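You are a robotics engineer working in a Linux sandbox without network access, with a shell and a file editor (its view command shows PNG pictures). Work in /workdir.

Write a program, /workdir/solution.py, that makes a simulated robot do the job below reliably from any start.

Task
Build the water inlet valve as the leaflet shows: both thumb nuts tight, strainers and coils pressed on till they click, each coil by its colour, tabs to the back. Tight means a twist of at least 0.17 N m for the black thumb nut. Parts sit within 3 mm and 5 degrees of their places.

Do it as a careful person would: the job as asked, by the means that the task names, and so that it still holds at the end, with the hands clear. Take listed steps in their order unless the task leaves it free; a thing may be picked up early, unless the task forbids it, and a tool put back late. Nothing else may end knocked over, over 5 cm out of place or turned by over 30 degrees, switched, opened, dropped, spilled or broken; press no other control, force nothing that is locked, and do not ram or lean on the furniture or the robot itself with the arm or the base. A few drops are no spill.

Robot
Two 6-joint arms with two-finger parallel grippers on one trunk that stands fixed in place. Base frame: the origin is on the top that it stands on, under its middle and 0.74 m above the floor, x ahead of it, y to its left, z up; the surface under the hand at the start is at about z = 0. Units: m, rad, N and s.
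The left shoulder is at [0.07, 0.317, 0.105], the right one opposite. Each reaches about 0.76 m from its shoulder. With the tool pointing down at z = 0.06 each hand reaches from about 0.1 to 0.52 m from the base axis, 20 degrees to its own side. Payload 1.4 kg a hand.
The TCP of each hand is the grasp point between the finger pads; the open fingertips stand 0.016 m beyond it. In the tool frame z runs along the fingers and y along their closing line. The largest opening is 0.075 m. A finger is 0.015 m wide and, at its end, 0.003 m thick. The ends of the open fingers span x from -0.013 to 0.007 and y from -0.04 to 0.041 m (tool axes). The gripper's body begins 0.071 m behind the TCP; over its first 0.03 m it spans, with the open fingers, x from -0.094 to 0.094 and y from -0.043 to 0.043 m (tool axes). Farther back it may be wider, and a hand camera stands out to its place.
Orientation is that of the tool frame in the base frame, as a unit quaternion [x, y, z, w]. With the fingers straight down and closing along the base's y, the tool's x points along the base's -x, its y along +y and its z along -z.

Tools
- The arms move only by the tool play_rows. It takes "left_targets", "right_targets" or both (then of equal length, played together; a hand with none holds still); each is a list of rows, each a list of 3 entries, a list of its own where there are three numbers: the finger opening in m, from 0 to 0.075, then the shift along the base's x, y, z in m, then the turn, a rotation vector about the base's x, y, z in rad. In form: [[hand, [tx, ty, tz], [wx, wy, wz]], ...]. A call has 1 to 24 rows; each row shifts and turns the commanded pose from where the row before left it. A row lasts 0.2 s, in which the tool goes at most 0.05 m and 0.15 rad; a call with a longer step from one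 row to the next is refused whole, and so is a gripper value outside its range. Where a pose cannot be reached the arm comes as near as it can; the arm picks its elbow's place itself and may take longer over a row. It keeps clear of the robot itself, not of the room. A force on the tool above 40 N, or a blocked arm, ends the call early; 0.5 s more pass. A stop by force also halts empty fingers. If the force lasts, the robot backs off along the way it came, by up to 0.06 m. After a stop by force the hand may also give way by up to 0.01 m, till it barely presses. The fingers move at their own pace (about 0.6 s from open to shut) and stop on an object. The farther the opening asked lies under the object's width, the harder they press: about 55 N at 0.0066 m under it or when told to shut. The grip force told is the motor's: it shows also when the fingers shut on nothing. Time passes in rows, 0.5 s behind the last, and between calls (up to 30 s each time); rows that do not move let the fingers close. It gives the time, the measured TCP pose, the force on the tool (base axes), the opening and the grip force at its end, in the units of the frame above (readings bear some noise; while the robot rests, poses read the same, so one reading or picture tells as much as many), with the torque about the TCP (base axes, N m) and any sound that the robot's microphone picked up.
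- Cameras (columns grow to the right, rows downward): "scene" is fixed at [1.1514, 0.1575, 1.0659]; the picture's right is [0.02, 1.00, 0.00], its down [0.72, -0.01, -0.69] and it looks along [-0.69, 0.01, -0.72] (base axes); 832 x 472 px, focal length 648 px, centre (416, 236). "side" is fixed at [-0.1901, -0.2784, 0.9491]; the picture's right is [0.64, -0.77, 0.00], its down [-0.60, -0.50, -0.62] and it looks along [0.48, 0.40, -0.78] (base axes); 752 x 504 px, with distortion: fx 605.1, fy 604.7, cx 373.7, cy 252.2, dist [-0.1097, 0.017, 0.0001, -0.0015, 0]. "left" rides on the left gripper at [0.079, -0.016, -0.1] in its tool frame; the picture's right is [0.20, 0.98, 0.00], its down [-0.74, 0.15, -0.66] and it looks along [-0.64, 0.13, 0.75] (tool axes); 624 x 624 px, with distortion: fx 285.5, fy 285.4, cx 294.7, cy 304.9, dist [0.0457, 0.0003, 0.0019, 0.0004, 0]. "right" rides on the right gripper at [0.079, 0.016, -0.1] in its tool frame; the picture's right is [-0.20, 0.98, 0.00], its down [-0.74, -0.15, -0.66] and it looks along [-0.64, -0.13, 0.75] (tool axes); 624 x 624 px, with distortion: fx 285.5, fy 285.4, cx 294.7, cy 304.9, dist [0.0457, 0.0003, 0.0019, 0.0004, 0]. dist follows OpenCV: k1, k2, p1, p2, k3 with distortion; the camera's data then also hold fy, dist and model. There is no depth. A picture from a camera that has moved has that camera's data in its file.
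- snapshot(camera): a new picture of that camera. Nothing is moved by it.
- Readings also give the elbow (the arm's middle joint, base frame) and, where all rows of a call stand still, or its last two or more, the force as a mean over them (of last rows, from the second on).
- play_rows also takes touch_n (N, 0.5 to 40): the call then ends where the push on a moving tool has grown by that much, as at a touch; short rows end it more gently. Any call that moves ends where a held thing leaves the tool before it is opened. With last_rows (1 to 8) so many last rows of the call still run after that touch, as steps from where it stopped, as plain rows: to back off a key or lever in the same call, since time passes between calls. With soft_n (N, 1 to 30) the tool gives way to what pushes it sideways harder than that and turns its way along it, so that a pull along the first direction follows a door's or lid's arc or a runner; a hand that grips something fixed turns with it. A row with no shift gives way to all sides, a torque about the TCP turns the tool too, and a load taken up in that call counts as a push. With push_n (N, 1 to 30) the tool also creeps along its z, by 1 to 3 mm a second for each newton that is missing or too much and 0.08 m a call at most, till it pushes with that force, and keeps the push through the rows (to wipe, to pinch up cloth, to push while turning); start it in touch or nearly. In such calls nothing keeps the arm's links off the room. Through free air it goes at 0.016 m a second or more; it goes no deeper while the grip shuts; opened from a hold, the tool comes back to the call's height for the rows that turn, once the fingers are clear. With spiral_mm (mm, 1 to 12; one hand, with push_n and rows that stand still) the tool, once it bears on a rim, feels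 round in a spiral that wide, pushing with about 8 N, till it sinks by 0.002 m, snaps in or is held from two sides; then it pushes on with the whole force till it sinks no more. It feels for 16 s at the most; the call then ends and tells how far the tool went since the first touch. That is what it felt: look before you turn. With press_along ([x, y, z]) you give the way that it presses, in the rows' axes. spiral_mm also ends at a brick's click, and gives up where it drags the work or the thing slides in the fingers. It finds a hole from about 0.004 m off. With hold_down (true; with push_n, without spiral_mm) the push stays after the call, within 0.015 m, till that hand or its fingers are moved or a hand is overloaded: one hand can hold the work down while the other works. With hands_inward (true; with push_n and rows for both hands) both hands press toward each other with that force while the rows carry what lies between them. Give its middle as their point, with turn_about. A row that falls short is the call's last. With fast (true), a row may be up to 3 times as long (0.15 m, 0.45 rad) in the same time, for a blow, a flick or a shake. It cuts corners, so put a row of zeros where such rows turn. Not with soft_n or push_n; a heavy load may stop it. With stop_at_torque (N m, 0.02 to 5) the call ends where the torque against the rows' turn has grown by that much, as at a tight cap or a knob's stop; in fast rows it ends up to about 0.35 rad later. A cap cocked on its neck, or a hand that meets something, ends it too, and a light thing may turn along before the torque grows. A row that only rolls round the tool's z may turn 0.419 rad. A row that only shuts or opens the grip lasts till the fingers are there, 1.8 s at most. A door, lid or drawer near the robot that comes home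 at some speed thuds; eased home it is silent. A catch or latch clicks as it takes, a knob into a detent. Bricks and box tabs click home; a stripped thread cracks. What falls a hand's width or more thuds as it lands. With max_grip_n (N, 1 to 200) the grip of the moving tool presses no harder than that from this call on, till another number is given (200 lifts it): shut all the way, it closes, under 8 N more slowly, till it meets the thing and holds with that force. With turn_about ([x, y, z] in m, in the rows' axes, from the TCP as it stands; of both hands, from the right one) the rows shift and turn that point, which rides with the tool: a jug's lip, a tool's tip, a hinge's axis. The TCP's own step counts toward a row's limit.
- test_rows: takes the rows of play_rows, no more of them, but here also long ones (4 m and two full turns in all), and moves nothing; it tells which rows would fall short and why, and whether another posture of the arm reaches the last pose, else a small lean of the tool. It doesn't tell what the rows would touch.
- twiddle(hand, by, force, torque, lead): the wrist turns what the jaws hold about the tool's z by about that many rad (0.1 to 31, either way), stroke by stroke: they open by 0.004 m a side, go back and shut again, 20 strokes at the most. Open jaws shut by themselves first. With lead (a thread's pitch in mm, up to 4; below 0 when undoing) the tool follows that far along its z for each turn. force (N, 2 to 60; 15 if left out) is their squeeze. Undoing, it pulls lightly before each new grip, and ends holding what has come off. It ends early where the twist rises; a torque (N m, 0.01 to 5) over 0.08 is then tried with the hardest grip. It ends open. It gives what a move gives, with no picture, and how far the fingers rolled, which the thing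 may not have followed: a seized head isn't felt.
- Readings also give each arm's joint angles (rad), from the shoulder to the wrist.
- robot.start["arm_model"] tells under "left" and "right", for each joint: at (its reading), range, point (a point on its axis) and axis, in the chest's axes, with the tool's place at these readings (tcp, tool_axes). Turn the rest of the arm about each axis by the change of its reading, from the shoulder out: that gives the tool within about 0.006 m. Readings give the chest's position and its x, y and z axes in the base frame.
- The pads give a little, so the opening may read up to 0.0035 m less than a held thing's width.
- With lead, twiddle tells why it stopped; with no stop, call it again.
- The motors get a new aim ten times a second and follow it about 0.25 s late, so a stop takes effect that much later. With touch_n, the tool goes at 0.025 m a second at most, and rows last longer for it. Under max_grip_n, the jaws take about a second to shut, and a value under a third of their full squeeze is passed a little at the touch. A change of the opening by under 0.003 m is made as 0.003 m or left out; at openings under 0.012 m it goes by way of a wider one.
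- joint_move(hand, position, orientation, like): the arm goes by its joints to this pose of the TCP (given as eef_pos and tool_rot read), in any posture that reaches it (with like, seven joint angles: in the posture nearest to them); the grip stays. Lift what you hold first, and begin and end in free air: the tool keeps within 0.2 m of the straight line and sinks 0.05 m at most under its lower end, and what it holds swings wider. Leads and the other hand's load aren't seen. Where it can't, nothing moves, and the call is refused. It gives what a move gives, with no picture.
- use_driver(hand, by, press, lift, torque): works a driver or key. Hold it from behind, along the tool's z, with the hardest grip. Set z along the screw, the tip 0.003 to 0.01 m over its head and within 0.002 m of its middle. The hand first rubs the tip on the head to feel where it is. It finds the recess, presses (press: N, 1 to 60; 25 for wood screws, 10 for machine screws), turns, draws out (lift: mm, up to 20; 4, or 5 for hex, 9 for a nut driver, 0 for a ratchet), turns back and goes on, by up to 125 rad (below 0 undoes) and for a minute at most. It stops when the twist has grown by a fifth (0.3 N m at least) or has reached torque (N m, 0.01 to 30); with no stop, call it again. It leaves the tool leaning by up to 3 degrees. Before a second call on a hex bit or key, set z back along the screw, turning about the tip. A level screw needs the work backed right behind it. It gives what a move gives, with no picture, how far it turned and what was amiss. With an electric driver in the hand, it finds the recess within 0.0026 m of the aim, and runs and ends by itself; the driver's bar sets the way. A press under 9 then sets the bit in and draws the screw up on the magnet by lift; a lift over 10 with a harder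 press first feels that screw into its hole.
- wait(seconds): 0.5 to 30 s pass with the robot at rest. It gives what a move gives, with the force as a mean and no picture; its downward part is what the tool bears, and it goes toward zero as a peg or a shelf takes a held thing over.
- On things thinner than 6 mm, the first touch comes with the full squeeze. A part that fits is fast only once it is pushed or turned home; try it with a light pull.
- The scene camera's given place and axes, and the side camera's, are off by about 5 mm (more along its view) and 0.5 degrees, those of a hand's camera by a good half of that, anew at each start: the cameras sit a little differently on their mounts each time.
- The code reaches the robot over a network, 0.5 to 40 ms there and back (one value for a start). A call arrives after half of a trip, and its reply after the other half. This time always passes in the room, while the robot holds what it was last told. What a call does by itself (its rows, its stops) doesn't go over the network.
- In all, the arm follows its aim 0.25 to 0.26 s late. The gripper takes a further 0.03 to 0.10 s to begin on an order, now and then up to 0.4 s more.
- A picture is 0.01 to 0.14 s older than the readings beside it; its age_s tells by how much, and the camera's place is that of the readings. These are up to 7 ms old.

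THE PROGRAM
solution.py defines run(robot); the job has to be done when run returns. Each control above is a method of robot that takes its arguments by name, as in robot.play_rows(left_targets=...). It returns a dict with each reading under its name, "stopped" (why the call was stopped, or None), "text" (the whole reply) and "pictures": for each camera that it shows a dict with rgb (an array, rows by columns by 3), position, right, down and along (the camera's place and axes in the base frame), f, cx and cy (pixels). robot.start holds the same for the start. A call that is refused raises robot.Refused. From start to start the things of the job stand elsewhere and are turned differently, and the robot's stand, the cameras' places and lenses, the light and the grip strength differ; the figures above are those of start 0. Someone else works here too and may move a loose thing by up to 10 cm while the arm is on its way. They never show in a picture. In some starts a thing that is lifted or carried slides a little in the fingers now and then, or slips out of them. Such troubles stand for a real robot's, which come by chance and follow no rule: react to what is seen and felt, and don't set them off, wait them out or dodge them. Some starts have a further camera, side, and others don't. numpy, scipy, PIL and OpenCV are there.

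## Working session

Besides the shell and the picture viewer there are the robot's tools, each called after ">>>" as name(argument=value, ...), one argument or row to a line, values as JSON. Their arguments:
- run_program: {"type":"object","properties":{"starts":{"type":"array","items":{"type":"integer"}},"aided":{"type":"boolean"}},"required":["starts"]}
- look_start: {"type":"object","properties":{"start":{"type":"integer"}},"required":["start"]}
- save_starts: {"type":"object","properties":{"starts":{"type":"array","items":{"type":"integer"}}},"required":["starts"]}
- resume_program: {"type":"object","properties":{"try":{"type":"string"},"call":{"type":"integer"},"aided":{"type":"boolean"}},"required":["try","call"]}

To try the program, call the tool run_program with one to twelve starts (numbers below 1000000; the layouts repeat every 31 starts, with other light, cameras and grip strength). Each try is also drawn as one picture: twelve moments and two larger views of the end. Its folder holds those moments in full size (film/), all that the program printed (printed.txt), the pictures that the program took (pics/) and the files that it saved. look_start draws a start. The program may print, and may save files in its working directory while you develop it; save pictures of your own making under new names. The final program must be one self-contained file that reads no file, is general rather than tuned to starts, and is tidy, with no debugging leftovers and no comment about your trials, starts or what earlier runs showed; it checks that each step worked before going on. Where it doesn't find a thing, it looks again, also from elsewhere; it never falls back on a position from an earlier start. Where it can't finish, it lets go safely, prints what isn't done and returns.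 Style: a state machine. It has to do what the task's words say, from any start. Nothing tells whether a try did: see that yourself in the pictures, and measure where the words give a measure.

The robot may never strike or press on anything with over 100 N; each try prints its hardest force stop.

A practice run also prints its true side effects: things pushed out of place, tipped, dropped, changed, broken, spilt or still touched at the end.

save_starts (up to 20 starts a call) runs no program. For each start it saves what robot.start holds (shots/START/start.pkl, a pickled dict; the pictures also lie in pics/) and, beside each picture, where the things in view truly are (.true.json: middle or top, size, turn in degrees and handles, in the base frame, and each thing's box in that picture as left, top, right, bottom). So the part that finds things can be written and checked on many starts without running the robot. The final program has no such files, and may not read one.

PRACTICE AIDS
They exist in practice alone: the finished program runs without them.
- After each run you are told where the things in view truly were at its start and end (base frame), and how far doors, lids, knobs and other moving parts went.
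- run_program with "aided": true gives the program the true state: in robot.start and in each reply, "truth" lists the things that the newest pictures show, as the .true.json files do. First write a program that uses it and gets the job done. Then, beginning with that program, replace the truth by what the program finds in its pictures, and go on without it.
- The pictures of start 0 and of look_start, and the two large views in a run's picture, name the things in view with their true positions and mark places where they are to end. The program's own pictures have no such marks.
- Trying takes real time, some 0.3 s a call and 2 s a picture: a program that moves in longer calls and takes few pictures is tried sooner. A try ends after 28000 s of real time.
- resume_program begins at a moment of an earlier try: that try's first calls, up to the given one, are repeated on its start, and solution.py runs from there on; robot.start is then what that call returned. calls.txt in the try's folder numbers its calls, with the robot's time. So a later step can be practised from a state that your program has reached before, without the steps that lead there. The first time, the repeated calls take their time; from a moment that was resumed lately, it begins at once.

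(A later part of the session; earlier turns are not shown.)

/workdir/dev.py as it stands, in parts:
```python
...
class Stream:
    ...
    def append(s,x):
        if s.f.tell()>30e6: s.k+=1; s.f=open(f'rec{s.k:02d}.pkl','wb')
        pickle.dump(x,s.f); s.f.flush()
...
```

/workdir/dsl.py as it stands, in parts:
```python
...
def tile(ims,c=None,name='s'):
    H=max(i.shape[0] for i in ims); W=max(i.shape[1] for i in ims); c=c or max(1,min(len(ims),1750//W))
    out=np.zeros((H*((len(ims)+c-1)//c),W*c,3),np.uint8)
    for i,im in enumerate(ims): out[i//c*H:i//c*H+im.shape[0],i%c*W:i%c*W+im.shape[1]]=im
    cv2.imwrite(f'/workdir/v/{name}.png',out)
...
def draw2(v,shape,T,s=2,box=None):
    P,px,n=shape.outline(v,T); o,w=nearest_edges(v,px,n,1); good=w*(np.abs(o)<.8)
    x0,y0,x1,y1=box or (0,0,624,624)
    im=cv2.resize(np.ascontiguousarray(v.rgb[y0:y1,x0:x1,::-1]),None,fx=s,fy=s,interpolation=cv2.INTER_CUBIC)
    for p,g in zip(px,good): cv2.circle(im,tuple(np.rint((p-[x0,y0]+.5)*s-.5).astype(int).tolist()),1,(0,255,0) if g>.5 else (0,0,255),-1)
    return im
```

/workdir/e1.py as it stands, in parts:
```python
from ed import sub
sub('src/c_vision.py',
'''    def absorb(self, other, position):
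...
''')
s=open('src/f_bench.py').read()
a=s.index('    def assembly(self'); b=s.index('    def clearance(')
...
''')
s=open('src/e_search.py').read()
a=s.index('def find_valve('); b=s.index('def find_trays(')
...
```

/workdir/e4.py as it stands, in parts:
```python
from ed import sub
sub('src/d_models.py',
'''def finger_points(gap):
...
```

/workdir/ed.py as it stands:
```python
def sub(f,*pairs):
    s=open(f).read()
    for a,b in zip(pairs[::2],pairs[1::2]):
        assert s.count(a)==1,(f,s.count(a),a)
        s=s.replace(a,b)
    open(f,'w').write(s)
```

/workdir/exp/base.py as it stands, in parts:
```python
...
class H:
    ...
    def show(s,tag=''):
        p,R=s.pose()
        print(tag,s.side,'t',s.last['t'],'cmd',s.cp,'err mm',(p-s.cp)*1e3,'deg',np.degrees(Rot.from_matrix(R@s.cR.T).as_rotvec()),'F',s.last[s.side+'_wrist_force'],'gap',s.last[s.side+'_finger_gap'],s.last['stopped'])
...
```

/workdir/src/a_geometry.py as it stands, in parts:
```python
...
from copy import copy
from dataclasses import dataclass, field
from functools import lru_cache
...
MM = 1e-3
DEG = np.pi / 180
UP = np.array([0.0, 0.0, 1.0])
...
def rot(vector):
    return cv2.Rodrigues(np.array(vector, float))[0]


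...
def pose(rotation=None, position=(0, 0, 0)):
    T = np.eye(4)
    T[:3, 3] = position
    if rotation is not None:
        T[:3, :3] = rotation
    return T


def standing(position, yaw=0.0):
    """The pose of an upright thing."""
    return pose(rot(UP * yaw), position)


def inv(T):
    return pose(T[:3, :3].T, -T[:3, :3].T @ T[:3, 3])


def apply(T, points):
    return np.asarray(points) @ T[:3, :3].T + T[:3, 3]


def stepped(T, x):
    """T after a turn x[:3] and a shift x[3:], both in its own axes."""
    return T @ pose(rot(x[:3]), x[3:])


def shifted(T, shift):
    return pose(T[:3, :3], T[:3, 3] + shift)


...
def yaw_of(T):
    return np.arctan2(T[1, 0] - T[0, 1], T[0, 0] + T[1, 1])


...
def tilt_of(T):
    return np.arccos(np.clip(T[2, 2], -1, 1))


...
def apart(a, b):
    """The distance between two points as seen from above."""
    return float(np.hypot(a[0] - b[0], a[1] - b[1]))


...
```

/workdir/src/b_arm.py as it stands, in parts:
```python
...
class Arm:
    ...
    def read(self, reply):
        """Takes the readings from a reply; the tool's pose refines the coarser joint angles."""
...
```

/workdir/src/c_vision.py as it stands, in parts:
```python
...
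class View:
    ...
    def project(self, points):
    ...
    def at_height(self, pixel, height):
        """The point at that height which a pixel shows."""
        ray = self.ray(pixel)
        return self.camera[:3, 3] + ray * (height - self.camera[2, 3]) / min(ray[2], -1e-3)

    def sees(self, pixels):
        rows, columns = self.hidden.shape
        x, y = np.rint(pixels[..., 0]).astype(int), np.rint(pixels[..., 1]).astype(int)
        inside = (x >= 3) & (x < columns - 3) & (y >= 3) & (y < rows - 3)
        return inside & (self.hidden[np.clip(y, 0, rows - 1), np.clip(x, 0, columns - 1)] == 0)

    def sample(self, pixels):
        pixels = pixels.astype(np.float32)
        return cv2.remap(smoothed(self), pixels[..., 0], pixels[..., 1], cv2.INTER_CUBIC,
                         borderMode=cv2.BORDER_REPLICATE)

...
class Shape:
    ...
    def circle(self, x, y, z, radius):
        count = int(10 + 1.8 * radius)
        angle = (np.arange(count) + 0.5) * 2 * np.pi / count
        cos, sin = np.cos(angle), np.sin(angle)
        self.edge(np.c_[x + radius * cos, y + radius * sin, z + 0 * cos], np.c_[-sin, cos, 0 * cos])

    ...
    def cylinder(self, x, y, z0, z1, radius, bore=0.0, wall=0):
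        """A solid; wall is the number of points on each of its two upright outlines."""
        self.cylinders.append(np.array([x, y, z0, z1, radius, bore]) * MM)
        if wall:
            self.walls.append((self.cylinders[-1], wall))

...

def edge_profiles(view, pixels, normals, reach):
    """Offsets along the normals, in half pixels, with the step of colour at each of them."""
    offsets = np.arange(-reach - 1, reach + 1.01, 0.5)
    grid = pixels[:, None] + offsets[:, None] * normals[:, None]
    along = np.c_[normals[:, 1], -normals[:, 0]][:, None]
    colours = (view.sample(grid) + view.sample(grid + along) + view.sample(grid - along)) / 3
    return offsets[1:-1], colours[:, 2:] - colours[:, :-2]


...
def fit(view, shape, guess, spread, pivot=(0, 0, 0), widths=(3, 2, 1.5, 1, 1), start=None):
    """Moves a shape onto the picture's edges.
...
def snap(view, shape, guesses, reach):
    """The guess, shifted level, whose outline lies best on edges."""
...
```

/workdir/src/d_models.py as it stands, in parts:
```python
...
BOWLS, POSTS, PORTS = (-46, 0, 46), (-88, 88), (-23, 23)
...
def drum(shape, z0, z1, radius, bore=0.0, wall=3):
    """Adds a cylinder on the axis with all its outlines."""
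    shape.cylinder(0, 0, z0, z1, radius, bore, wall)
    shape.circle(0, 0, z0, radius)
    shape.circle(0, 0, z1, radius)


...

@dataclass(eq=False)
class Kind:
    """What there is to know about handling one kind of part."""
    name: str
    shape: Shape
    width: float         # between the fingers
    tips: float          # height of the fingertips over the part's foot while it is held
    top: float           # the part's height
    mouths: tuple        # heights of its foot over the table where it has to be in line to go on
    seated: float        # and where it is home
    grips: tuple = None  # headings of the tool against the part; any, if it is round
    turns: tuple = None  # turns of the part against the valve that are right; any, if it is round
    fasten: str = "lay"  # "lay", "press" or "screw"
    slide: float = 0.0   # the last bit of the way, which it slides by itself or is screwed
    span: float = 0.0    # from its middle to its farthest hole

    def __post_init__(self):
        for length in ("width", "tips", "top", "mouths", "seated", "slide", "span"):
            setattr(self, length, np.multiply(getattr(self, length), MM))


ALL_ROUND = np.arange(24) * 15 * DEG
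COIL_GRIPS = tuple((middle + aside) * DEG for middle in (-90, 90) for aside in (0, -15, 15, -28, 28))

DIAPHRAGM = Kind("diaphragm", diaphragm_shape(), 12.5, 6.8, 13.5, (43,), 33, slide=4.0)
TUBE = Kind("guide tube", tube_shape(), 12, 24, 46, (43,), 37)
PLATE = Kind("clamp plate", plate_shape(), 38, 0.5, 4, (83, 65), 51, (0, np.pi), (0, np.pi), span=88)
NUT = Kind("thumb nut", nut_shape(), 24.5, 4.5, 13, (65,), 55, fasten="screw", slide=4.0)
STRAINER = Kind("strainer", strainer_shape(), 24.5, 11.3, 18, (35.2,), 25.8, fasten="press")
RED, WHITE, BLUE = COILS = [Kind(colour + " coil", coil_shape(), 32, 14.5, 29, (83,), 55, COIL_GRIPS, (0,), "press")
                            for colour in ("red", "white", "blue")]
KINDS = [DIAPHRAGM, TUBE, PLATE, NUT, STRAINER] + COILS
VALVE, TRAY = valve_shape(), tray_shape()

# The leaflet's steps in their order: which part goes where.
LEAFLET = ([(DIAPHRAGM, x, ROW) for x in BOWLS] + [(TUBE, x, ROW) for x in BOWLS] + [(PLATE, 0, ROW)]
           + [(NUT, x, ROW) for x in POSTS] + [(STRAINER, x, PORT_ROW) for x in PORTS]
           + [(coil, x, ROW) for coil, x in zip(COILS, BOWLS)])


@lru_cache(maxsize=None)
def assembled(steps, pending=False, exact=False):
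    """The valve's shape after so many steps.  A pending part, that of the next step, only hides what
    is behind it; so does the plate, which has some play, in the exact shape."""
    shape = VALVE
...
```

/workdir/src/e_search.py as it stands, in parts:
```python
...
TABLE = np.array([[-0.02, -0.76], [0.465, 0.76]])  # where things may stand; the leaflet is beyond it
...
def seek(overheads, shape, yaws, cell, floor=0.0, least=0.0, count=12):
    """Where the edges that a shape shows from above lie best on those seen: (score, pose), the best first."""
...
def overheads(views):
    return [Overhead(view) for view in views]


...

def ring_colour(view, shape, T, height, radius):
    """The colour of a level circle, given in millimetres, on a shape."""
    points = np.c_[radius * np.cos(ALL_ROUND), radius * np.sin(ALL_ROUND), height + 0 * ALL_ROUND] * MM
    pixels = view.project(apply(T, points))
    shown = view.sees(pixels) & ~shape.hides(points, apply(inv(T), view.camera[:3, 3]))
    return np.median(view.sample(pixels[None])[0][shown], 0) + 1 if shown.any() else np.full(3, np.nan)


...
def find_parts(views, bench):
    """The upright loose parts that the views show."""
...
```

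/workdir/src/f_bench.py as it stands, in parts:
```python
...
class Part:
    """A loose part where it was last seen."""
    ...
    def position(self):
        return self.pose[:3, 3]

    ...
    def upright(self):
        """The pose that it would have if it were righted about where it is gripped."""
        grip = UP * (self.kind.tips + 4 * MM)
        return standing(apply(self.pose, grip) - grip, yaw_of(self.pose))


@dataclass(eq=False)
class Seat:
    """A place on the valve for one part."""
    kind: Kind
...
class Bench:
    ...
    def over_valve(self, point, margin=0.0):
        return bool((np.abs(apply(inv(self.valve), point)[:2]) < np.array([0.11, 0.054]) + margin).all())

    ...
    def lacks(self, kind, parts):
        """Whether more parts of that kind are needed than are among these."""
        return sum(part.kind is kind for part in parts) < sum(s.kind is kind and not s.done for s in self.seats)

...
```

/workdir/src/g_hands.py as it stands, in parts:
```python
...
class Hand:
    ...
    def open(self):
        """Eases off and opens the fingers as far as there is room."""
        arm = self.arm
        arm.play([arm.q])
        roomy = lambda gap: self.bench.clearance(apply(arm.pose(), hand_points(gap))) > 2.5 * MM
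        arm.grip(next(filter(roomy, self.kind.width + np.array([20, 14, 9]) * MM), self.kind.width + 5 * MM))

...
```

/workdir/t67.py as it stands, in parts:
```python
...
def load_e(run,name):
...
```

View /workdir/v/s.png

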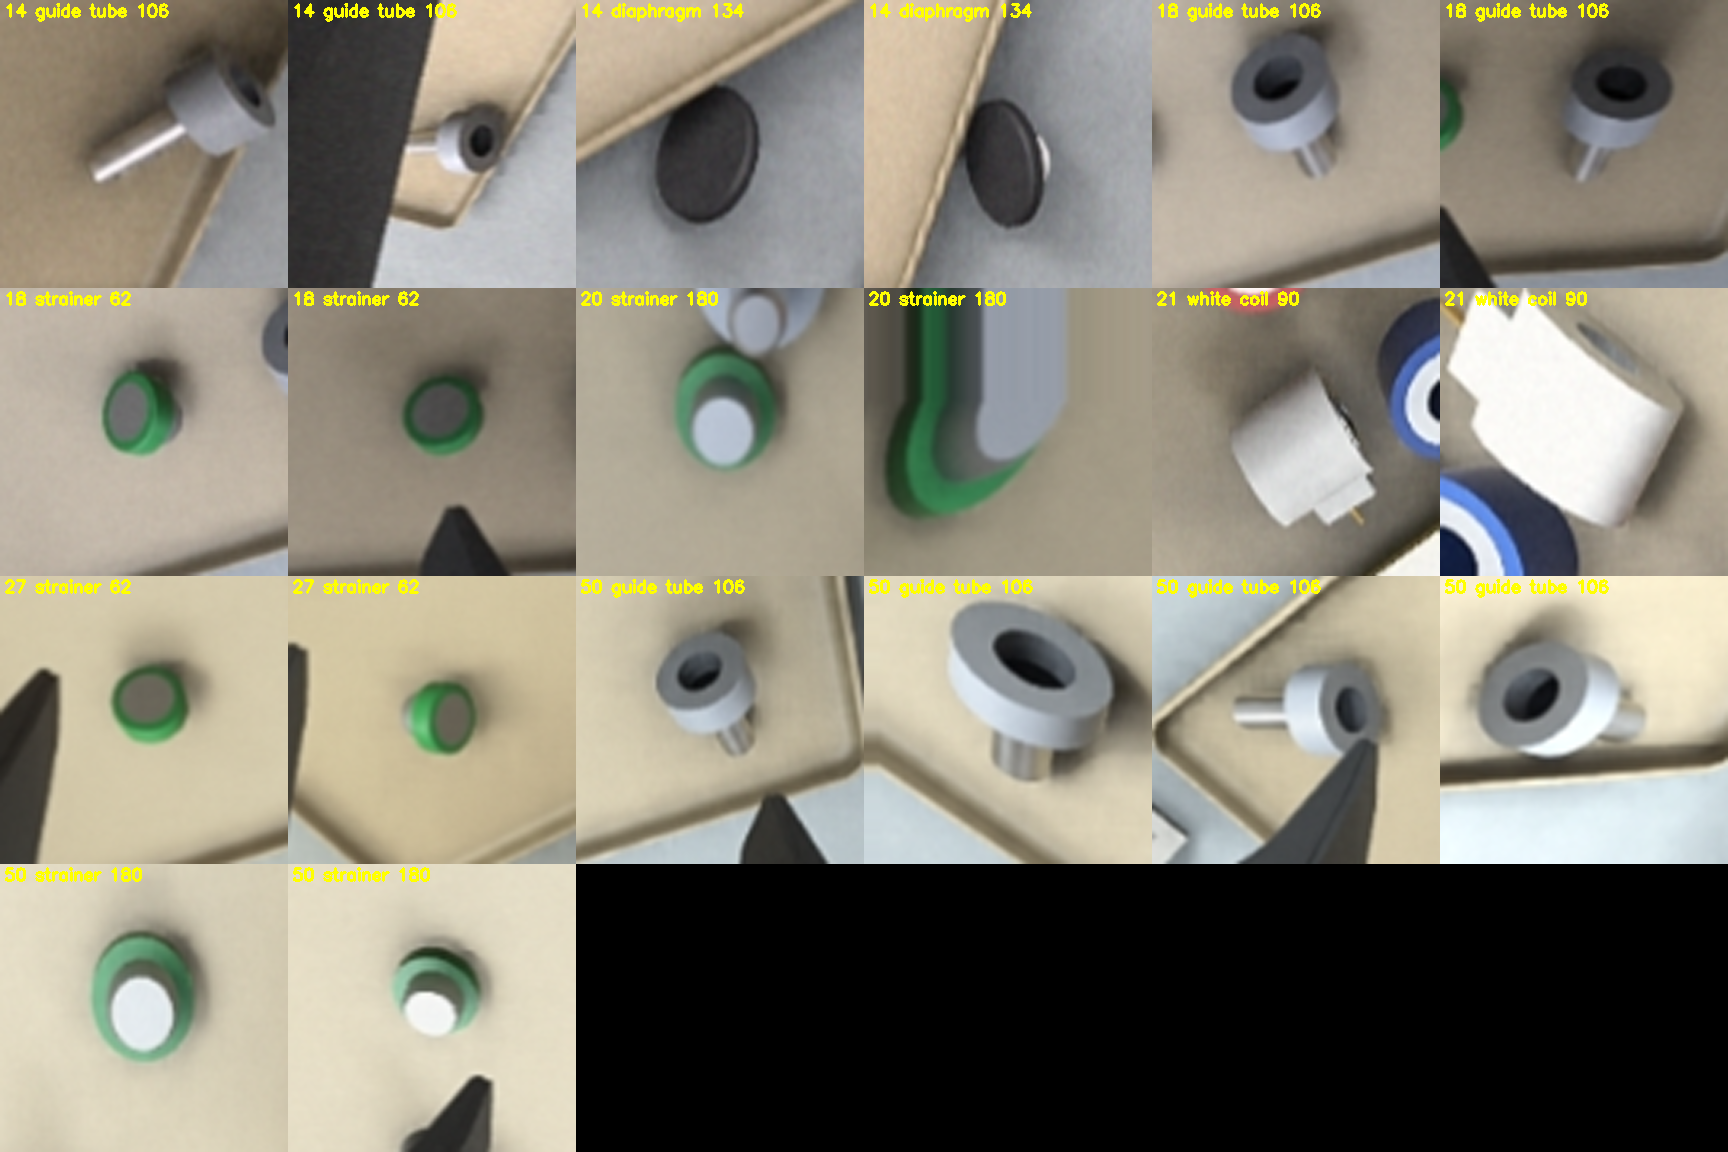

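```bash
cd /workdir && python - <<'EOF'
from ed import sub
sub('src/a_geometry.py','from dataclasses import dataclass, field','from dataclasses import dataclass, field, replace')
sub('src/c_vision.py','''def edge_profiles(view, pixels, normals, reach):''','''@dataclass
class Tipped:
    """A shape that has fallen over; lie is its pose in an upright frame on the table."""
    shape: Shape
    lie: np.ndarray

    def hulls(self):
        return [apply(self.lie, corners) for corners in self.shape.hulls()]

    def distance(self, points):
        return self.shape.distance(apply(inv(self.lie), points))

    def hides(self, points, eye):
        return self.shape.hides(apply(inv(self.lie), points), apply(inv(self.lie), eye))

    def outline(self, view, T):
        points, pixels, normals = self.shape.outline(view, T @ self.lie)
        return apply(self.lie, points), pixels, normals


def edge_profiles(view, pixels, normals, reach):''')
sub('src/d_models.py','''            setattr(self, length, np.multiply(getattr(self, length), MM))
''','''            setattr(self, length, np.multiply(getattr(self, length), MM))

    @property
    def fallen(self):
        return isinstance(self.shape, Tipped)


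def widest_drum(shape):
    """Its lower and upper end and its radius."""
    return max(shape.cylinders, key=lambda cylinder: cylinder[4])[2:5]


def ways_to_lie(kind, underside, tilts):
    """The kinds that a part turns into when it falls over toward x, to be gripped across its widest
    drum.  underside holds the radii of the edges on its foot, tilts its (tilt, roll) in degrees."""
    shape, (z0, z1, _) = copy(kind.shape), widest_drum(kind.shape)
    for radius in underside:
        shape.circle(0, 0, 0, radius)
    for tilt, roll in tilts:
        lie = pose(rot([0, tilt * DEG, 0])) @ standing(-UP * (z0 + z1) / 2, roll * DEG)
        corners = apply(lie, np.vstack(shape.hulls()))
        low, (_, width, top) = corners.min(0), np.ptp(corners, axis=0)
        tipped = Tipped(shape, shifted(lie, [0, -low[1] - width / 2, -low[2]]))
        grips = None if tilt == 180 and kind.grips is None else (0, np.pi)
        yield Kind(kind.name, tipped, width / MM, max(1.5, -low[2] / MM - 9), top / MM, (), 0, grips)
''','''VALVE, TRAY =''','''FALLEN = [*ways_to_lie(DIAPHRAGM, (), [(134, 0)]),
          *ways_to_lie(TUBE, (7,), [(106, 0)]),
          *ways_to_lie(NUT, (2.55, 7), [(90, 0), (180, 0)]),
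          *ways_to_lie(STRAINER, (8,), [(62, 0), (90, 0), (180, 0)]),
          *(way for coil in COILS for way in ways_to_lie(coil, (6.25,), [(90, -16), (90, 90), (90, 196), (180, 90)]))]
VALVE, TRAY =''')
EOF
cat > t72.py <<'EOF'
__name__='x'; exec(open('/workdir/t67.py').read())
import time
for k in FALLEN: print(k.name,round(tilt_of(k.shape.lie)/DEG),k.width,k.tips,k.top,k.grips)
def lying_guesses(view,kind):
    for pixel in product(range(35,624,62),range(35,440,62)):
        spot=view.at_height(pixel,15*MM)
        if (TABLE[0]-.02<spot[:2]).all() and (spot[:2]<TABLE[1]+.02).all() and apart(spot,view.camera[:3,3])<1.4*view.camera[2,3]:
            yield snap(view,kind.shape,[standing([*spot[:2],3*MM],yaw) for yaw in ((0,) if kind.grips is None else ALL_ROUND)],34)
ims=[]
for run in sorted(glob.glob('runs/025*')):
    b,views,tr=load_e(run[5:],'after'); b.seats[9].done=False
    parts=find_parts(views,b); d=[]
    for p in parts:
        t=min(tr,key=lambda a:apart(a['centre'],p.position)+('tray' in a['name'])); d.append(p.position[:2]-t['centre'][:2])
    d=np.r_[np.median(d,0),0]
    for a in tr:
        if a['tilt']>20 and 'leaf' not in a['name']:
            c=a['centre']+d; vs=[v for v in views if v.sees(v.project(c)) and (c-v.camera[:3,3])@v.camera[:3,2]>.05]
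            vs.sort(key=lambda v:apart(v.camera[:3,3],c)); print(run,a['name'],a['tilt'])
            for v in vs[:2]:
                t0=time.time(); res=[]
                for k in FALLEN:
                    if k.name!=a['name']: continue
                    for g in lying_guesses(v,k):
                        if b.over_valve(g[:3,3]): continue
                        g=snap(v,k.shape,[stepped(g,[0,0,t,0,0,0]) for t in ((0,) if k.grips is None else ALL_ROUND)],4)
                        f=fit(v,k.shape,g,[.7*DEG,.7*DEG,10*DEG,3*MM,3*MM,2*MM],widths=(2,1.5,1,1))
                        res.append((f.count*(f.quality-.45),f,k))
                res.sort(key=lambda r:-r[0]); 
                near=lambda f:min(tr,key=lambda a:apart(a['centre']+d,f.pose[:3,3]))
                good=[r for r in res if apart(r[1].pose[:3,3],c)<.025]; bad=[r for r in res if apart(r[1].pose[:3,3],c)>=.025]
                print('  %.1fs'%(time.time()-t0),[(round(e),round(f.quality,2),round(tilt_of(k.shape.lie)/DEG),round(yaw_of(f.pose)/DEG)) for e,f,k in good[:4]],'BAD',[(round(e),round(f.quality,2),near(f)['name'] if apart(near(f)['centre']+d,f.pose[:3,3])<.03 else '') for e,f,k in bad[:4]])
                if good:
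                    x,y=np.clip(v.project(c),45,578).astype(int); ims.append(draw2(v,good[0][2].shape,good[0][1].pose,3.2,(x-45,y-45,x+45,y+45)))
tile(ims,6)
EOF
python t72.py
```

```text
diaphragm 134 0.028999999999999998 0.0032575364288475995 0.023764684007969487 (0, 3.141592653589793)
guide tube 106 0.028999999999999995 0.007042126066179609 0.03189610028021338 (0, 3.141592653589793)
thumb nut 90 0.0242 0.0031 0.0242 (0, 3.141592653589793)
thumb nut 180 0.0242 0.0015 0.013000000000000003 None
strainer 62 0.0247 0.004377973262341646 0.026183735863432252 (0, 3.141592653589793)
strainer 90 0.0247 0.0033499999999999997 0.0247 (0, 3.141592653589793)
strainer 180 0.0247 0.0015 0.0175 None
red coil 90 0.04769174898355481 0.006850346919458199 0.03164813942471595 (0, 3.141592653589793)
red coil 90 0.0318 0.006900000000000001 0.0469 (0, 3.141592653589793)
red coil 90 0.04769174898355481 0.006850346919458191 0.031648139424715935 (0, 3.141592653589793)
red coil 180 0.0318 0.005350000000000003 0.028700000000000003 (0, 3.141592653589793)
white coil 90 0.04769174898355481 0.006850346919458199 0.03164813942471595 (0, 3.141592653589793)
white coil 90 0.0318 0.006900000000000001 0.0469 (0, 3.141592653589793)
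white coil 90 0.04769174898355481 0.006850346919458191 0.031648139424715935 (0, 3.141592653589793)
white coil 180 0.0318 0.005350000000000003 0.028700000000000003 (0, 3.141592653589793)
blue coil 90 0.04769174898355481 0.006850346919458199 0.03164813942471595 (0, 3.141592653589793)
blue coil 90 0.0318 0.006900000000000001 0.0469 (0, 3.141592653589793)
blue coil 90 0.04769174898355481 0.006850346919458191 0.031648139424715935 (0, 3.141592653589793)
blue coil 180 0.0318 0.005350000000000003 0.028700000000000003 (0, 3.141592653589793)
runs/025_start14 guide tube 106
  2.1s [(4, 0.48, 106, -39), (-15, 0.3, 106, 45)] BAD [(15, 0.57, ''), (11, 0.54, ''), (11, 0.54, ''), (6, 0.5, '')]
  2.4s [] BAD [(9, 0.53, ''), (7, 0.51, ''), (6, 0.5, ''), (3, 0.49, 'guide tube')]
runs/025_start14 diaphragm 134
  1.5s [(23, 0.84, 134, -158), (23, 0.84, 134, -158), (-5, 0.37, 134, 34)] BAD [(19, 0.8, 'diaphragm'), (11, 0.55, ''), (1, 0.46, ''), (-3, 0.34, '')]
  1.5s [(25, 0.84, 134, -156), (-10, 0.28, 134, 160)] BAD [(14, 0.71, 'diaphragm'), (3, 0.48, ''), (-1, 0.43, ''), (-1, 0.43, '')]
runs/025_start18 guide tube 106
  2.0s [(39, 0.82, 106, 5)] BAD [(9, 0.52, ''), (-1, 0.43, ''), (-4, 0.42, ''), (-6, 0.4, '')]
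  2.2s [(26, 0.69, 106, 3), (10, 0.55, 106, 11)] BAD [(13, 0.55, ''), (11, 0.54, ''), (5, 0.49, ''), (5, 0.49, '')]
runs/025_start18 strainer 62
  3.1s [(34, 0.81, 62, -151), (3, 0.49, 180, 0), (0, 0.44, 90, -44)] BAD [(18, 0.63, 'guide tube'), (9, 0.55, ''), (9, 0.54, 'guide tube'), (4, 0.5, 'guide tube')]
  3.4s [(34, 0.86, 62, -152), (33, 0.86, 62, -150), (33, 0.86, 62, -150), (33, 0.86, 62, -150)] BAD [(4, 0.49, ''), (-1, 0.44, ''), (-2, 0.43, ''), (-2, 0.43, '')]
runs/025_start20 strainer 180
  4.7s [(9, 0.56, 180, 0), (9, 0.56, 180, 0), (4, 0.49, 90, 106), (1, 0.46, 62, 169)] BAD [(26, 0.69, ''), (18, 0.63, ''), (16, 0.62, 'guide tube'), (16, 0.63, '')]
  5.3s [(5, 0.58, 180, 0), (-4, 0.31, 90, -43), (-4, 0.35, 62, -132), (-5, 0.36, 90, -121)] BAD [(18, 0.68, ''), (5, 0.51, ''), (5, 0.5, ''), (4, 0.5, '')]
runs/025_start21 white coil 90
  9.2s [(22, 0.58, 90, 75), (21, 0.58, 90, 75), (14, 0.55, 90, 77), (10, 0.51, 90, 77)] BAD [(49, 0.86, 'red coil'), (48, 0.86, 'red coil'), (47, 0.96, ''), (46, 0.93, '')]
  10.6s [(29, 0.72, 90, 85), (-8, 0.4, 90, -93), (-14, 0.32, 90, -1), (-18, 0.32, 90, 180)] BAD [(35, 0.75, 'red coil'), (35, 0.75, 'red coil'), (32, 0.68, ''), (32, 0.68, '')]
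runs/025_start27 strainer 62
  3.7s [(38, 0.89, 62, 162), (38, 0.89, 62, 161), (11, 0.61, 180, 0), (9, 0.58, 180, 0)] BAD [(19, 0.66, 'guide tube'), (14, 0.6, ''), (12, 0.57, ''), (12, 0.57, '')]
  6.3s [(33, 0.81, 62, 159), (32, 0.8, 62, 159), (5, 0.52, 90, 4), (4, 0.5, 90, 3)] BAD [(19, 0.65, ''), (7, 0.54, 'diaphragm'), (6, 0.52, 'diaphragm'), (5, 0.5, '')]
runs/025_start50 guide tube 106
  2.1s [(42, 0.86, 106, 8), (-20, 0.27, 106, -166)] BAD [(-3, 0.42, 'guide tube'), (-7, 0.39, 'guide tube'), (-7, 0.39, 'guide tube'), (-8, 0.38, '')]
  2.2s [(36, 0.81, 106, 11), (-13, 0.32, 106, 0), (-16, 0.3, 106, 46)] BAD [(13, 0.58, ''), (3, 0.47, ''), (-4, 0.41, ''), (-6, 0.36, '')]
runs/025_start50 guide tube 106
  2.1s [(-16, 0.3, 106, -103)] BAD [(34, 0.76, 'guide tube'), (11, 0.55, ''), (2, 0.48, ''), (-1, 0.43, 'diaphragm')]
  2.8s [(35, 0.8, 106, -26), (-9, 0.36, 106, -11)] BAD [(8, 0.51, ''), (7, 0.51, ''), (4, 0.61, ''), (3, 0.48, '')]
runs/025_start50 strainer 180
  3.6s [(12, 0.61, 180, 0), (-2, 0.42, 62, 146), (-5, 0.4, 90, 167), (-22, 0.17, 180, 0)] BAD [(23, 0.73, ''), (16, 0.62, 'guide tube'), (6, 0.53, 'diaphragm'), (2, 0.47, '')]
  3.7s [(19, 0.71, 180, 0), (16, 0.66, 180, 0), (-3, 0.41, 90, 120), (-8, 0.36, 62, 131)] BAD [(25, 0.7, ''), (20, 0.65, 'diaphragm'), (20, 0.65, 'diaphragm'), (19, 0.64, '')]
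```

View /workdir/v/s.png

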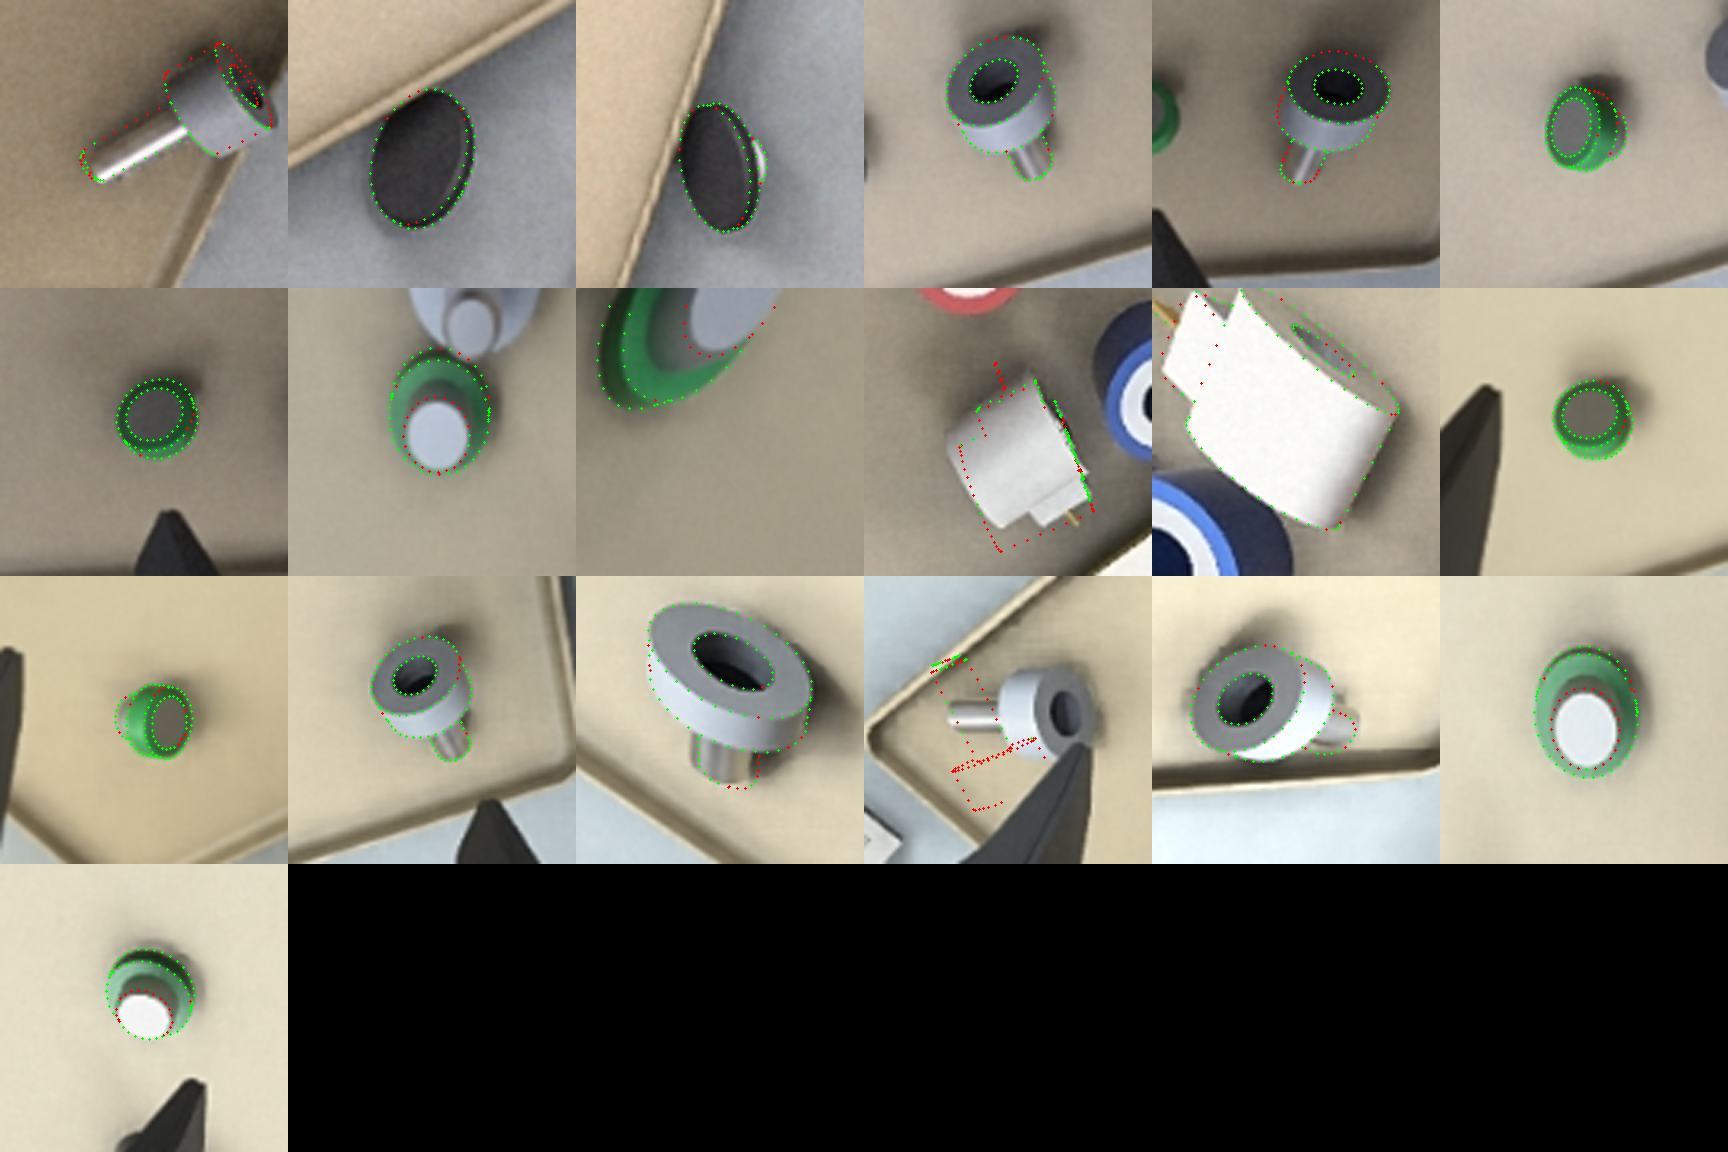

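```bash
cd /workdir && python - <<'EOF'
from ed import sub
sub('src/c_vision.py','''        points, pixels, normals = self.shape.outline(view, T @ self.lie)
        return apply(self.lie, points), pixels, normals
''','''        """Thinned out where circles are seen edge on, lest any straight edge should match them."""
        points, pixels, normals = self.shape.outline(view, T @ self.lie)
        kept = np.unique(np.rint(pixels / 3) @ [1, 1000], return_index=True)[1]
        return apply(self.lie, points[kept]), pixels[kept], normals[kept]
''')
sub('src/d_models.py','''        shape.circle(0, 0, 0, radius)
    for tilt''','''        shape.circle(0, 0, 0, radius)
    shape.walls = [(cylinder, 2 * count) for cylinder, count in shape.walls]
    for tilt''','(STRAINER, (8,)','(STRAINER, (6.9,)')
s=open('src/e_search.py').read()
a=s.index('def ring_colour'); 
s=s[:a]+'''def ring_colour(view, shape, T, *rings):
    """The colour of level circles on a shape, each given by its height and radius in millimetres."""
    points = np.array([(radius * np.cos(angle), radius * np.sin(angle), height)
                       for height, radius in rings for angle in ALL_ROUND]) * MM
    pixels = view.project(apply(T, points))
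    shown = view.sees(pixels) & ~shape.hides(points, apply(inv(T), view.camera[:3, 3]))
    return np.median(view.sample(pixels[None])[0][shown], 0) + 1 if shown.any() else np.full(3, np.nan)


def is_grey(rgb):
    return np.ptp(rgb) < 0.25 * rgb.max()


def is_green(rgb):
    return rgb[1] > rgb[0] + 25 and rgb[1] > rgb[2] + 12


def coil_of(rgb, ground):
    red, _, blue = rgb
    return RED if red > blue + 35 else BLUE if blue > red + 45 else WHITE if rgb.mean() > ground else None


def recognise(view, kind, T):
    """Which kind of part the colours tell of, where the outline of that kind was found; or None."""
    colour = lambda height, radius, x=0: ring_colour(view, kind.shape, T @ pose(None, [x * MM, 0, 0]), (height, radius))
    if kind.fallen:
        right = has_its_colour(view, kind, T)
    elif kind is DIAPHRAGM:
        right = colour(13.5, 2.5).min() > 1.9 * colour(3.1, 11).max()
    elif kind is TUBE:
        right = is_grey(colour(13.9, 11)) and colour(13.9, 11).mean() > 0.7 * colour(0, 23).mean()
    elif kind is NUT:
        right = is_grey(colour(13, 7.5)) and colour(13, 7.5).mean() < 0.8 * colour(0, 23).mean()
    elif kind is STRAINER:
        right = is_green(colour(17.5, 10.8))
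    elif kind is PLATE:
        right = sum(colour(4, 2, x).mean() < 0.85 * colour(4, 11, x).mean() for x in BOWLS) >= 2
    else:
        right = colour(29, 2.5).mean() < 0.65 * colour(29, 9).mean()
        kind = coil_of(colour(28.7, 14), colour(0, 26).mean())
    return kind if right else None


def has_its_colour(view, kind, T):
    """Whether the widest drum of a fallen part has the colour of its kind."""
    z0, z1, radius = widest_drum(kind.shape.shape) / MM
    rgb = ring_colour(view, kind.shape.shape, T @ kind.shape.lie,
                      (z0, radius - 1.7), ((z0 + z1) / 2, radius), (z1, radius - 1.7))
    ground = ring_colour(view, kind.shape, T, (0, 26)).mean()
    if kind.name == STRAINER.name:
        return is_green(rgb)
    if kind.name in (DIAPHRAGM.name, NUT.name):
        return is_grey(rgb) and rgb.mean() < 0.75 * ground
    if kind.name in (TUBE.name, WHITE.name):
        return is_grey(rgb) and rgb.mean() > 0.45 * ground
    return not is_grey(rgb) and rgb.argmax() == (0 if kind.name == RED.name else 2) and rgb[1] < 0.8 * rgb.max()


def refine(view, kind, guess, turns=(0,)):
    """The fit of a loose part's outline close to the guess."""
    guess = snap(view, kind.shape, [stepped(guess, [0, 0, turn, 0, 0, 0]) for turn in turns], 8 if kind is PLATE else 3)
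    doubt = [0.7 * DEG, 0.7 * DEG, 1e-4 if kind.grips is None else 10 * DEG, 3 * MM, 3 * MM, 2 * MM]
    return fit(view, kind.shape, guess, doubt, widths=(3, 2, 1.5, 1, 1) if kind is PLATE else (2, 1.5, 1, 1))


def slant(view, point):
    return apart(view.camera[:3, 3], point) / view.camera[2, 3]


def identify(view, kind, guess):
    """A part of that shape near the guess: (how well it is seen, its kind, its pose), or None."""
    found = refine(view, kind, guess, (0,) if kind.grips is None or kind is PLATE else ALL_ROUND)
    kind = recognise(view, kind, found.pose) if found.quality > 0.55 else None
    if kind is None:
        return None
    corners = apply(found.pose, np.vstack(kind.shape.hulls()))
    around = np.vstack([corners, 2 * found.pose[:3, 3] * [1, 1, 0] + corners * [-1, -1, 1]])
    unseen = 1 - view.sees(view.project(around)).mean()
    return found.quality - 0.8 * unseen - 0.1 * slant(view, found.pose[:3, 3]), kind, found.pose


def find_parts(views, bench):
    """The upright loose parts that the views show."""
    tops = overheads(views)
    plates = [(PLATE, guess) for floor in (2 * MM, 16 * MM)
              for _, guess in seek(tops, PLATE.shape, np.arange(90) * 2 * DEG, 2 * MM, floor, 0.22, 3)]
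    sightings = []
    for top in tops:
        guesses = [(kind, guess) for kind in (DIAPHRAGM, TUBE, NUT, STRAINER, RED)
                   for _, guess in seek([top], kind.shape, [0], MM, 3 * MM, 0.16)]
        sightings += [identify(top.view, kind, guess) for kind, guess in guesses + plates
                      if not bench.over_valve(guess[:3, 3], 5 * MM)]
    parts = []
    for merit, kind, T in sorted(filter(None, sightings), key=lambda sighting: -sighting[0]):
        if merit > 0.45 and bench.lacks(kind, parts) and not any(part.covers(T[:3, 3]) for part in parts):
            parts.append(Part(kind, T))
    return parts


def fallen_sightings(view, kind):
    """Tries a way of lying in each tile of the picture, turned all ways."""
    for pixel in product(range(35, 624, 62), range(35, 440, 62)):
        spot = view.at_height(pixel, 15 * MM) * [1, 1, 0.2]
        if slant(view, spot) < 1.4:
            guesses = [standing(spot, yaw) for yaw in ((0,) if kind.grips is None else ALL_ROUND)]
            guess = snap(view, kind.shape, guesses, 34)
            if (TABLE[0] < guess[:2, 3]).all() and (guess[:2, 3] < TABLE[1]).all():
                yield identify(view, kind, guess)


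def support(views, part):
    """How many more of a part's outline points than by chance lie on edges, in all the views."""
    kind = copy(part.kind)
    kind.shape = Tipped(kind.shape, np.eye(4))
    fits = [refine(view, kind, part.pose) for view in views if slant(view, part.position) < 1.4]
    return sum(found.count * max(0.0, found.quality - 0.45) for found in fits)


def with_fallen(parts, views, bench, name):
    """The parts, and those of that name which have fallen over; one may have passed for upright."""
    sightings = [sighting for view in views for kind in FALLEN if kind.name == name
                 for sighting in fallen_sightings(view, kind) if sighting and sighting[0] > 0.45]
    fallen = [Part(kind, T) for _, kind, T in sightings if not bench.over_valve(T[:3, 3], 5 * MM)]
    supports = {part: support(views, part) for part in parts + fallen}
    for part in sorted(fallen, key=supports.get, reverse=True):
        others = [other for other in parts if not other.covers(part.position)]
        rivals = [supports[other] for other in parts if other not in others]
        if supports[part] > 1.1 * max(rivals + [8]) and bench.lacks(part.kind, others):
            parts = others + [part]
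    return parts
'''
open('src/e_search.py','w').write(s)
sub('src/f_bench.py','''        return standing(apply(self.pose, grip) - grip, yaw_of(self.pose))
''','''        return standing(apply(self.pose, grip) - grip, yaw_of(self.pose))

    def covers(self, point):
        """Whether it leaves no room for another part to stand there."""
        return self.kind.shape.distance(apply(inv(self.pose), [point]))[0] < 10 * MM
''','''        return sum(part.kind is kind for part in parts) < sum(s.kind is kind and not s.done for s in self.seats)''',
'''        needed = sum(seat.kind.name == kind.name and not seat.done for seat in self.seats)
        return sum(part.kind.name == kind.name for part in parts) < needed''')
EOF
cat > t73.py <<'EOF'
__name__='x'; exec(open('/workdir/t67.py').read())
import time
_s=support; LOG=[]
def support(views,part):
    r=_s(views,part); LOG.append((r,part)); return r
def desc(p): return f"{p.kind.name.split()[-1]}{round(tilt_of(p.kind.shape.lie)/DEG) if p.kind.fallen else ''}"
for run in sorted(glob.glob('runs/'+sys.argv[1])):
    b,views,tr=load_e(run[5:],'after'); b.seats[9].done=run[5:8]=='025'
    parts=find_parts(views,b); d=[]
    for p in parts:
        t=min(tr,key=lambda a:apart(a['centre'],p.position)+('tray' in a['name'])); d.append(p.position[:2]-t['centre'][:2])
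    d=np.r_[np.median(d,0),0]
    def true(p):
        t=min(tr,key=lambda a:apart(a['centre']+d,p.position)+('tray' in a['name']))
        return f"{t['name'].split()[-1]}{t['tilt']}" if apart(t['centre']+d,p.position)<.025 else '-'
    for a in tr:
        if a['tilt']>20 and 'leaf' not in a['name']:
            c=a['centre']+d; vs=sorted(views,key=lambda v:apart(v.camera[:3,3],c)+(not v.sees(v.project(c))))[:3]
            t0=time.time(); LOG.clear(); r=with_fallen(find_parts(vs,b),vs,b,a['name'])
            print(run,a['name'],a['tilt'],'%.0fs'%(time.time()-t0),'=>',[(desc(p),true(p)) for p in r if p.kind.name==a['name']])
            print('      ',[(round(s),desc(p),round(yaw_of(p.pose)/DEG),true(p)) for s,p in sorted(LOG,key=lambda e:-e[0]) if p.kind.name==a['name']][:12],flush=True)
EOF
python t73.py '025*'
```

```text
runs/025_start14 guide tube 106 13s => [('tube', 'tube0'), ('tube', 'tube0')]
       [(55, 'tube', 0, 'tube0'), (22, 'tube', 0, 'tube0')]
runs/025_start14 diaphragm 134 9s => [('diaphragm', 'diaphragm0'), ('diaphragm', 'diaphragm0'), ('diaphragm134', 'diaphragm134')]
       [(83, 'diaphragm', 0, 'diaphragm0'), (53, 'diaphragm134', -156, 'diaphragm134'), (51, 'diaphragm134', -157, 'diaphragm134'), (51, 'diaphragm134', -157, 'diaphragm134'), (50, 'diaphragm134', -158, 'diaphragm134'), (48, 'diaphragm134', -158, 'diaphragm134'), (30, 'diaphragm', 0, 'diaphragm0'), (21, 'diaphragm134', 159, 'diaphragm0'), (20, 'diaphragm134', 120, 'diaphragm0'), (15, 'diaphragm134', -175, 'diaphragm0'), (9, 'diaphragm134', -180, '-'), (9, 'diaphragm134', -15, 'diaphragm0')]
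runs/025_start18 guide tube 106 11s => [('tube', 'tube0'), ('tube', 'tube0'), ('tube106', 'tube106')]
       [(83, 'tube', 0, 'tube0'), (74, 'tube', 0, 'tube0'), (66, 'tube106', 4, 'tube106'), (66, 'tube106', 5, 'tube106'), (66, 'tube106', 4, 'tube106'), (65, 'tube106', 4, 'tube106')]
runs/025_start18 strainer 62 15s => [('strainer62', 'strainer62')]
       [(63, 'strainer62', -152, 'strainer62'), (63, 'strainer62', -150, 'strainer62'), (63, 'strainer62', -150, 'strainer62'), (63, 'strainer62', -152, 'strainer62'), (63, 'strainer62', -150, 'strainer62'), (62, 'strainer62', -149, 'strainer62'), (8, 'strainer90', -157, 'strainer62'), (8, 'strainer90', -12, 'strainer62'), (7, 'strainer180', 0, 'strainer62'), (7, 'strainer180', 0, 'strainer62'), (7, 'strainer180', 0, 'strainer62'), (7, 'strainer180', 0, 'strainer62')]
runs/025_start20 strainer 180 14s => [('strainer180', 'strainer180')]
       [(43, 'strainer180', 0, 'strainer180'), (43, 'strainer180', 0, 'strainer180')]
runs/025_start21 white coil 90 34s => [('coil90', 'coil90')]
       [(67, 'coil90', 84, 'coil90'), (66, 'coil90', 85, 'coil90'), (60, 'coil90', 86, 'coil90'), (40, 'coil90', -95, 'coil90'), (39, 'coil90', -95, 'coil90'), (28, 'coil90', 85, 'coil90'), (27, 'coil90', 85, 'coil90'), (27, 'coil90', 85, 'coil90'), (14, 'coil90', -89, '-'), (11, 'coil90', 91, '-')]
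runs/025_start27 strainer 62 18s => [('strainer62', 'strainer62')]
       [(67, 'strainer62', 171, 'strainer62'), (65, 'strainer62', 157, 'strainer62'), (65, 'strainer62', 157, 'strainer62'), (65, 'strainer62', 157, 'strainer62'), (39, 'strainer62', 164, 'strainer62'), (38, 'strainer62', 163, 'strainer62'), (9, 'strainer180', 0, 'strainer62'), (9, 'strainer90', 5, 'strainer62'), (7, 'strainer90', 14, 'strainer62'), (5, 'strainer180', 0, 'strainer62')]
runs/025_start50 guide tube 106 9s => [('tube', 'tube0'), ('tube106', 'tube106')]
       [(93, 'tube106', 10, 'tube106'), (93, 'tube106', 8, 'tube106'), (93, 'tube106', 8, 'tube106'), (27, 'tube', 0, 'tube0'), (0, 'tube106', 165, '-')]
runs/025_start50 guide tube 106 9s => [('tube', 'tube0'), ('tube106', 'tube106'), ('tube106', 'tube106')]
       [(101, 'tube', 0, 'tube0'), (81, 'tube106', -25, 'tube106'), (78, 'tube106', -25, 'tube106'), (18, 'tube106', 8, 'tube106')]
runs/025_start50 strainer 180 12s => [('strainer180', 'strainer180')]
       [(49, 'strainer180', 0, 'strainer180'), (48, 'strainer180', 0, 'strainer180'), (47, 'strainer180', 0, 'strainer180'), (36, 'strainer', 0, 'strainer180')]
```

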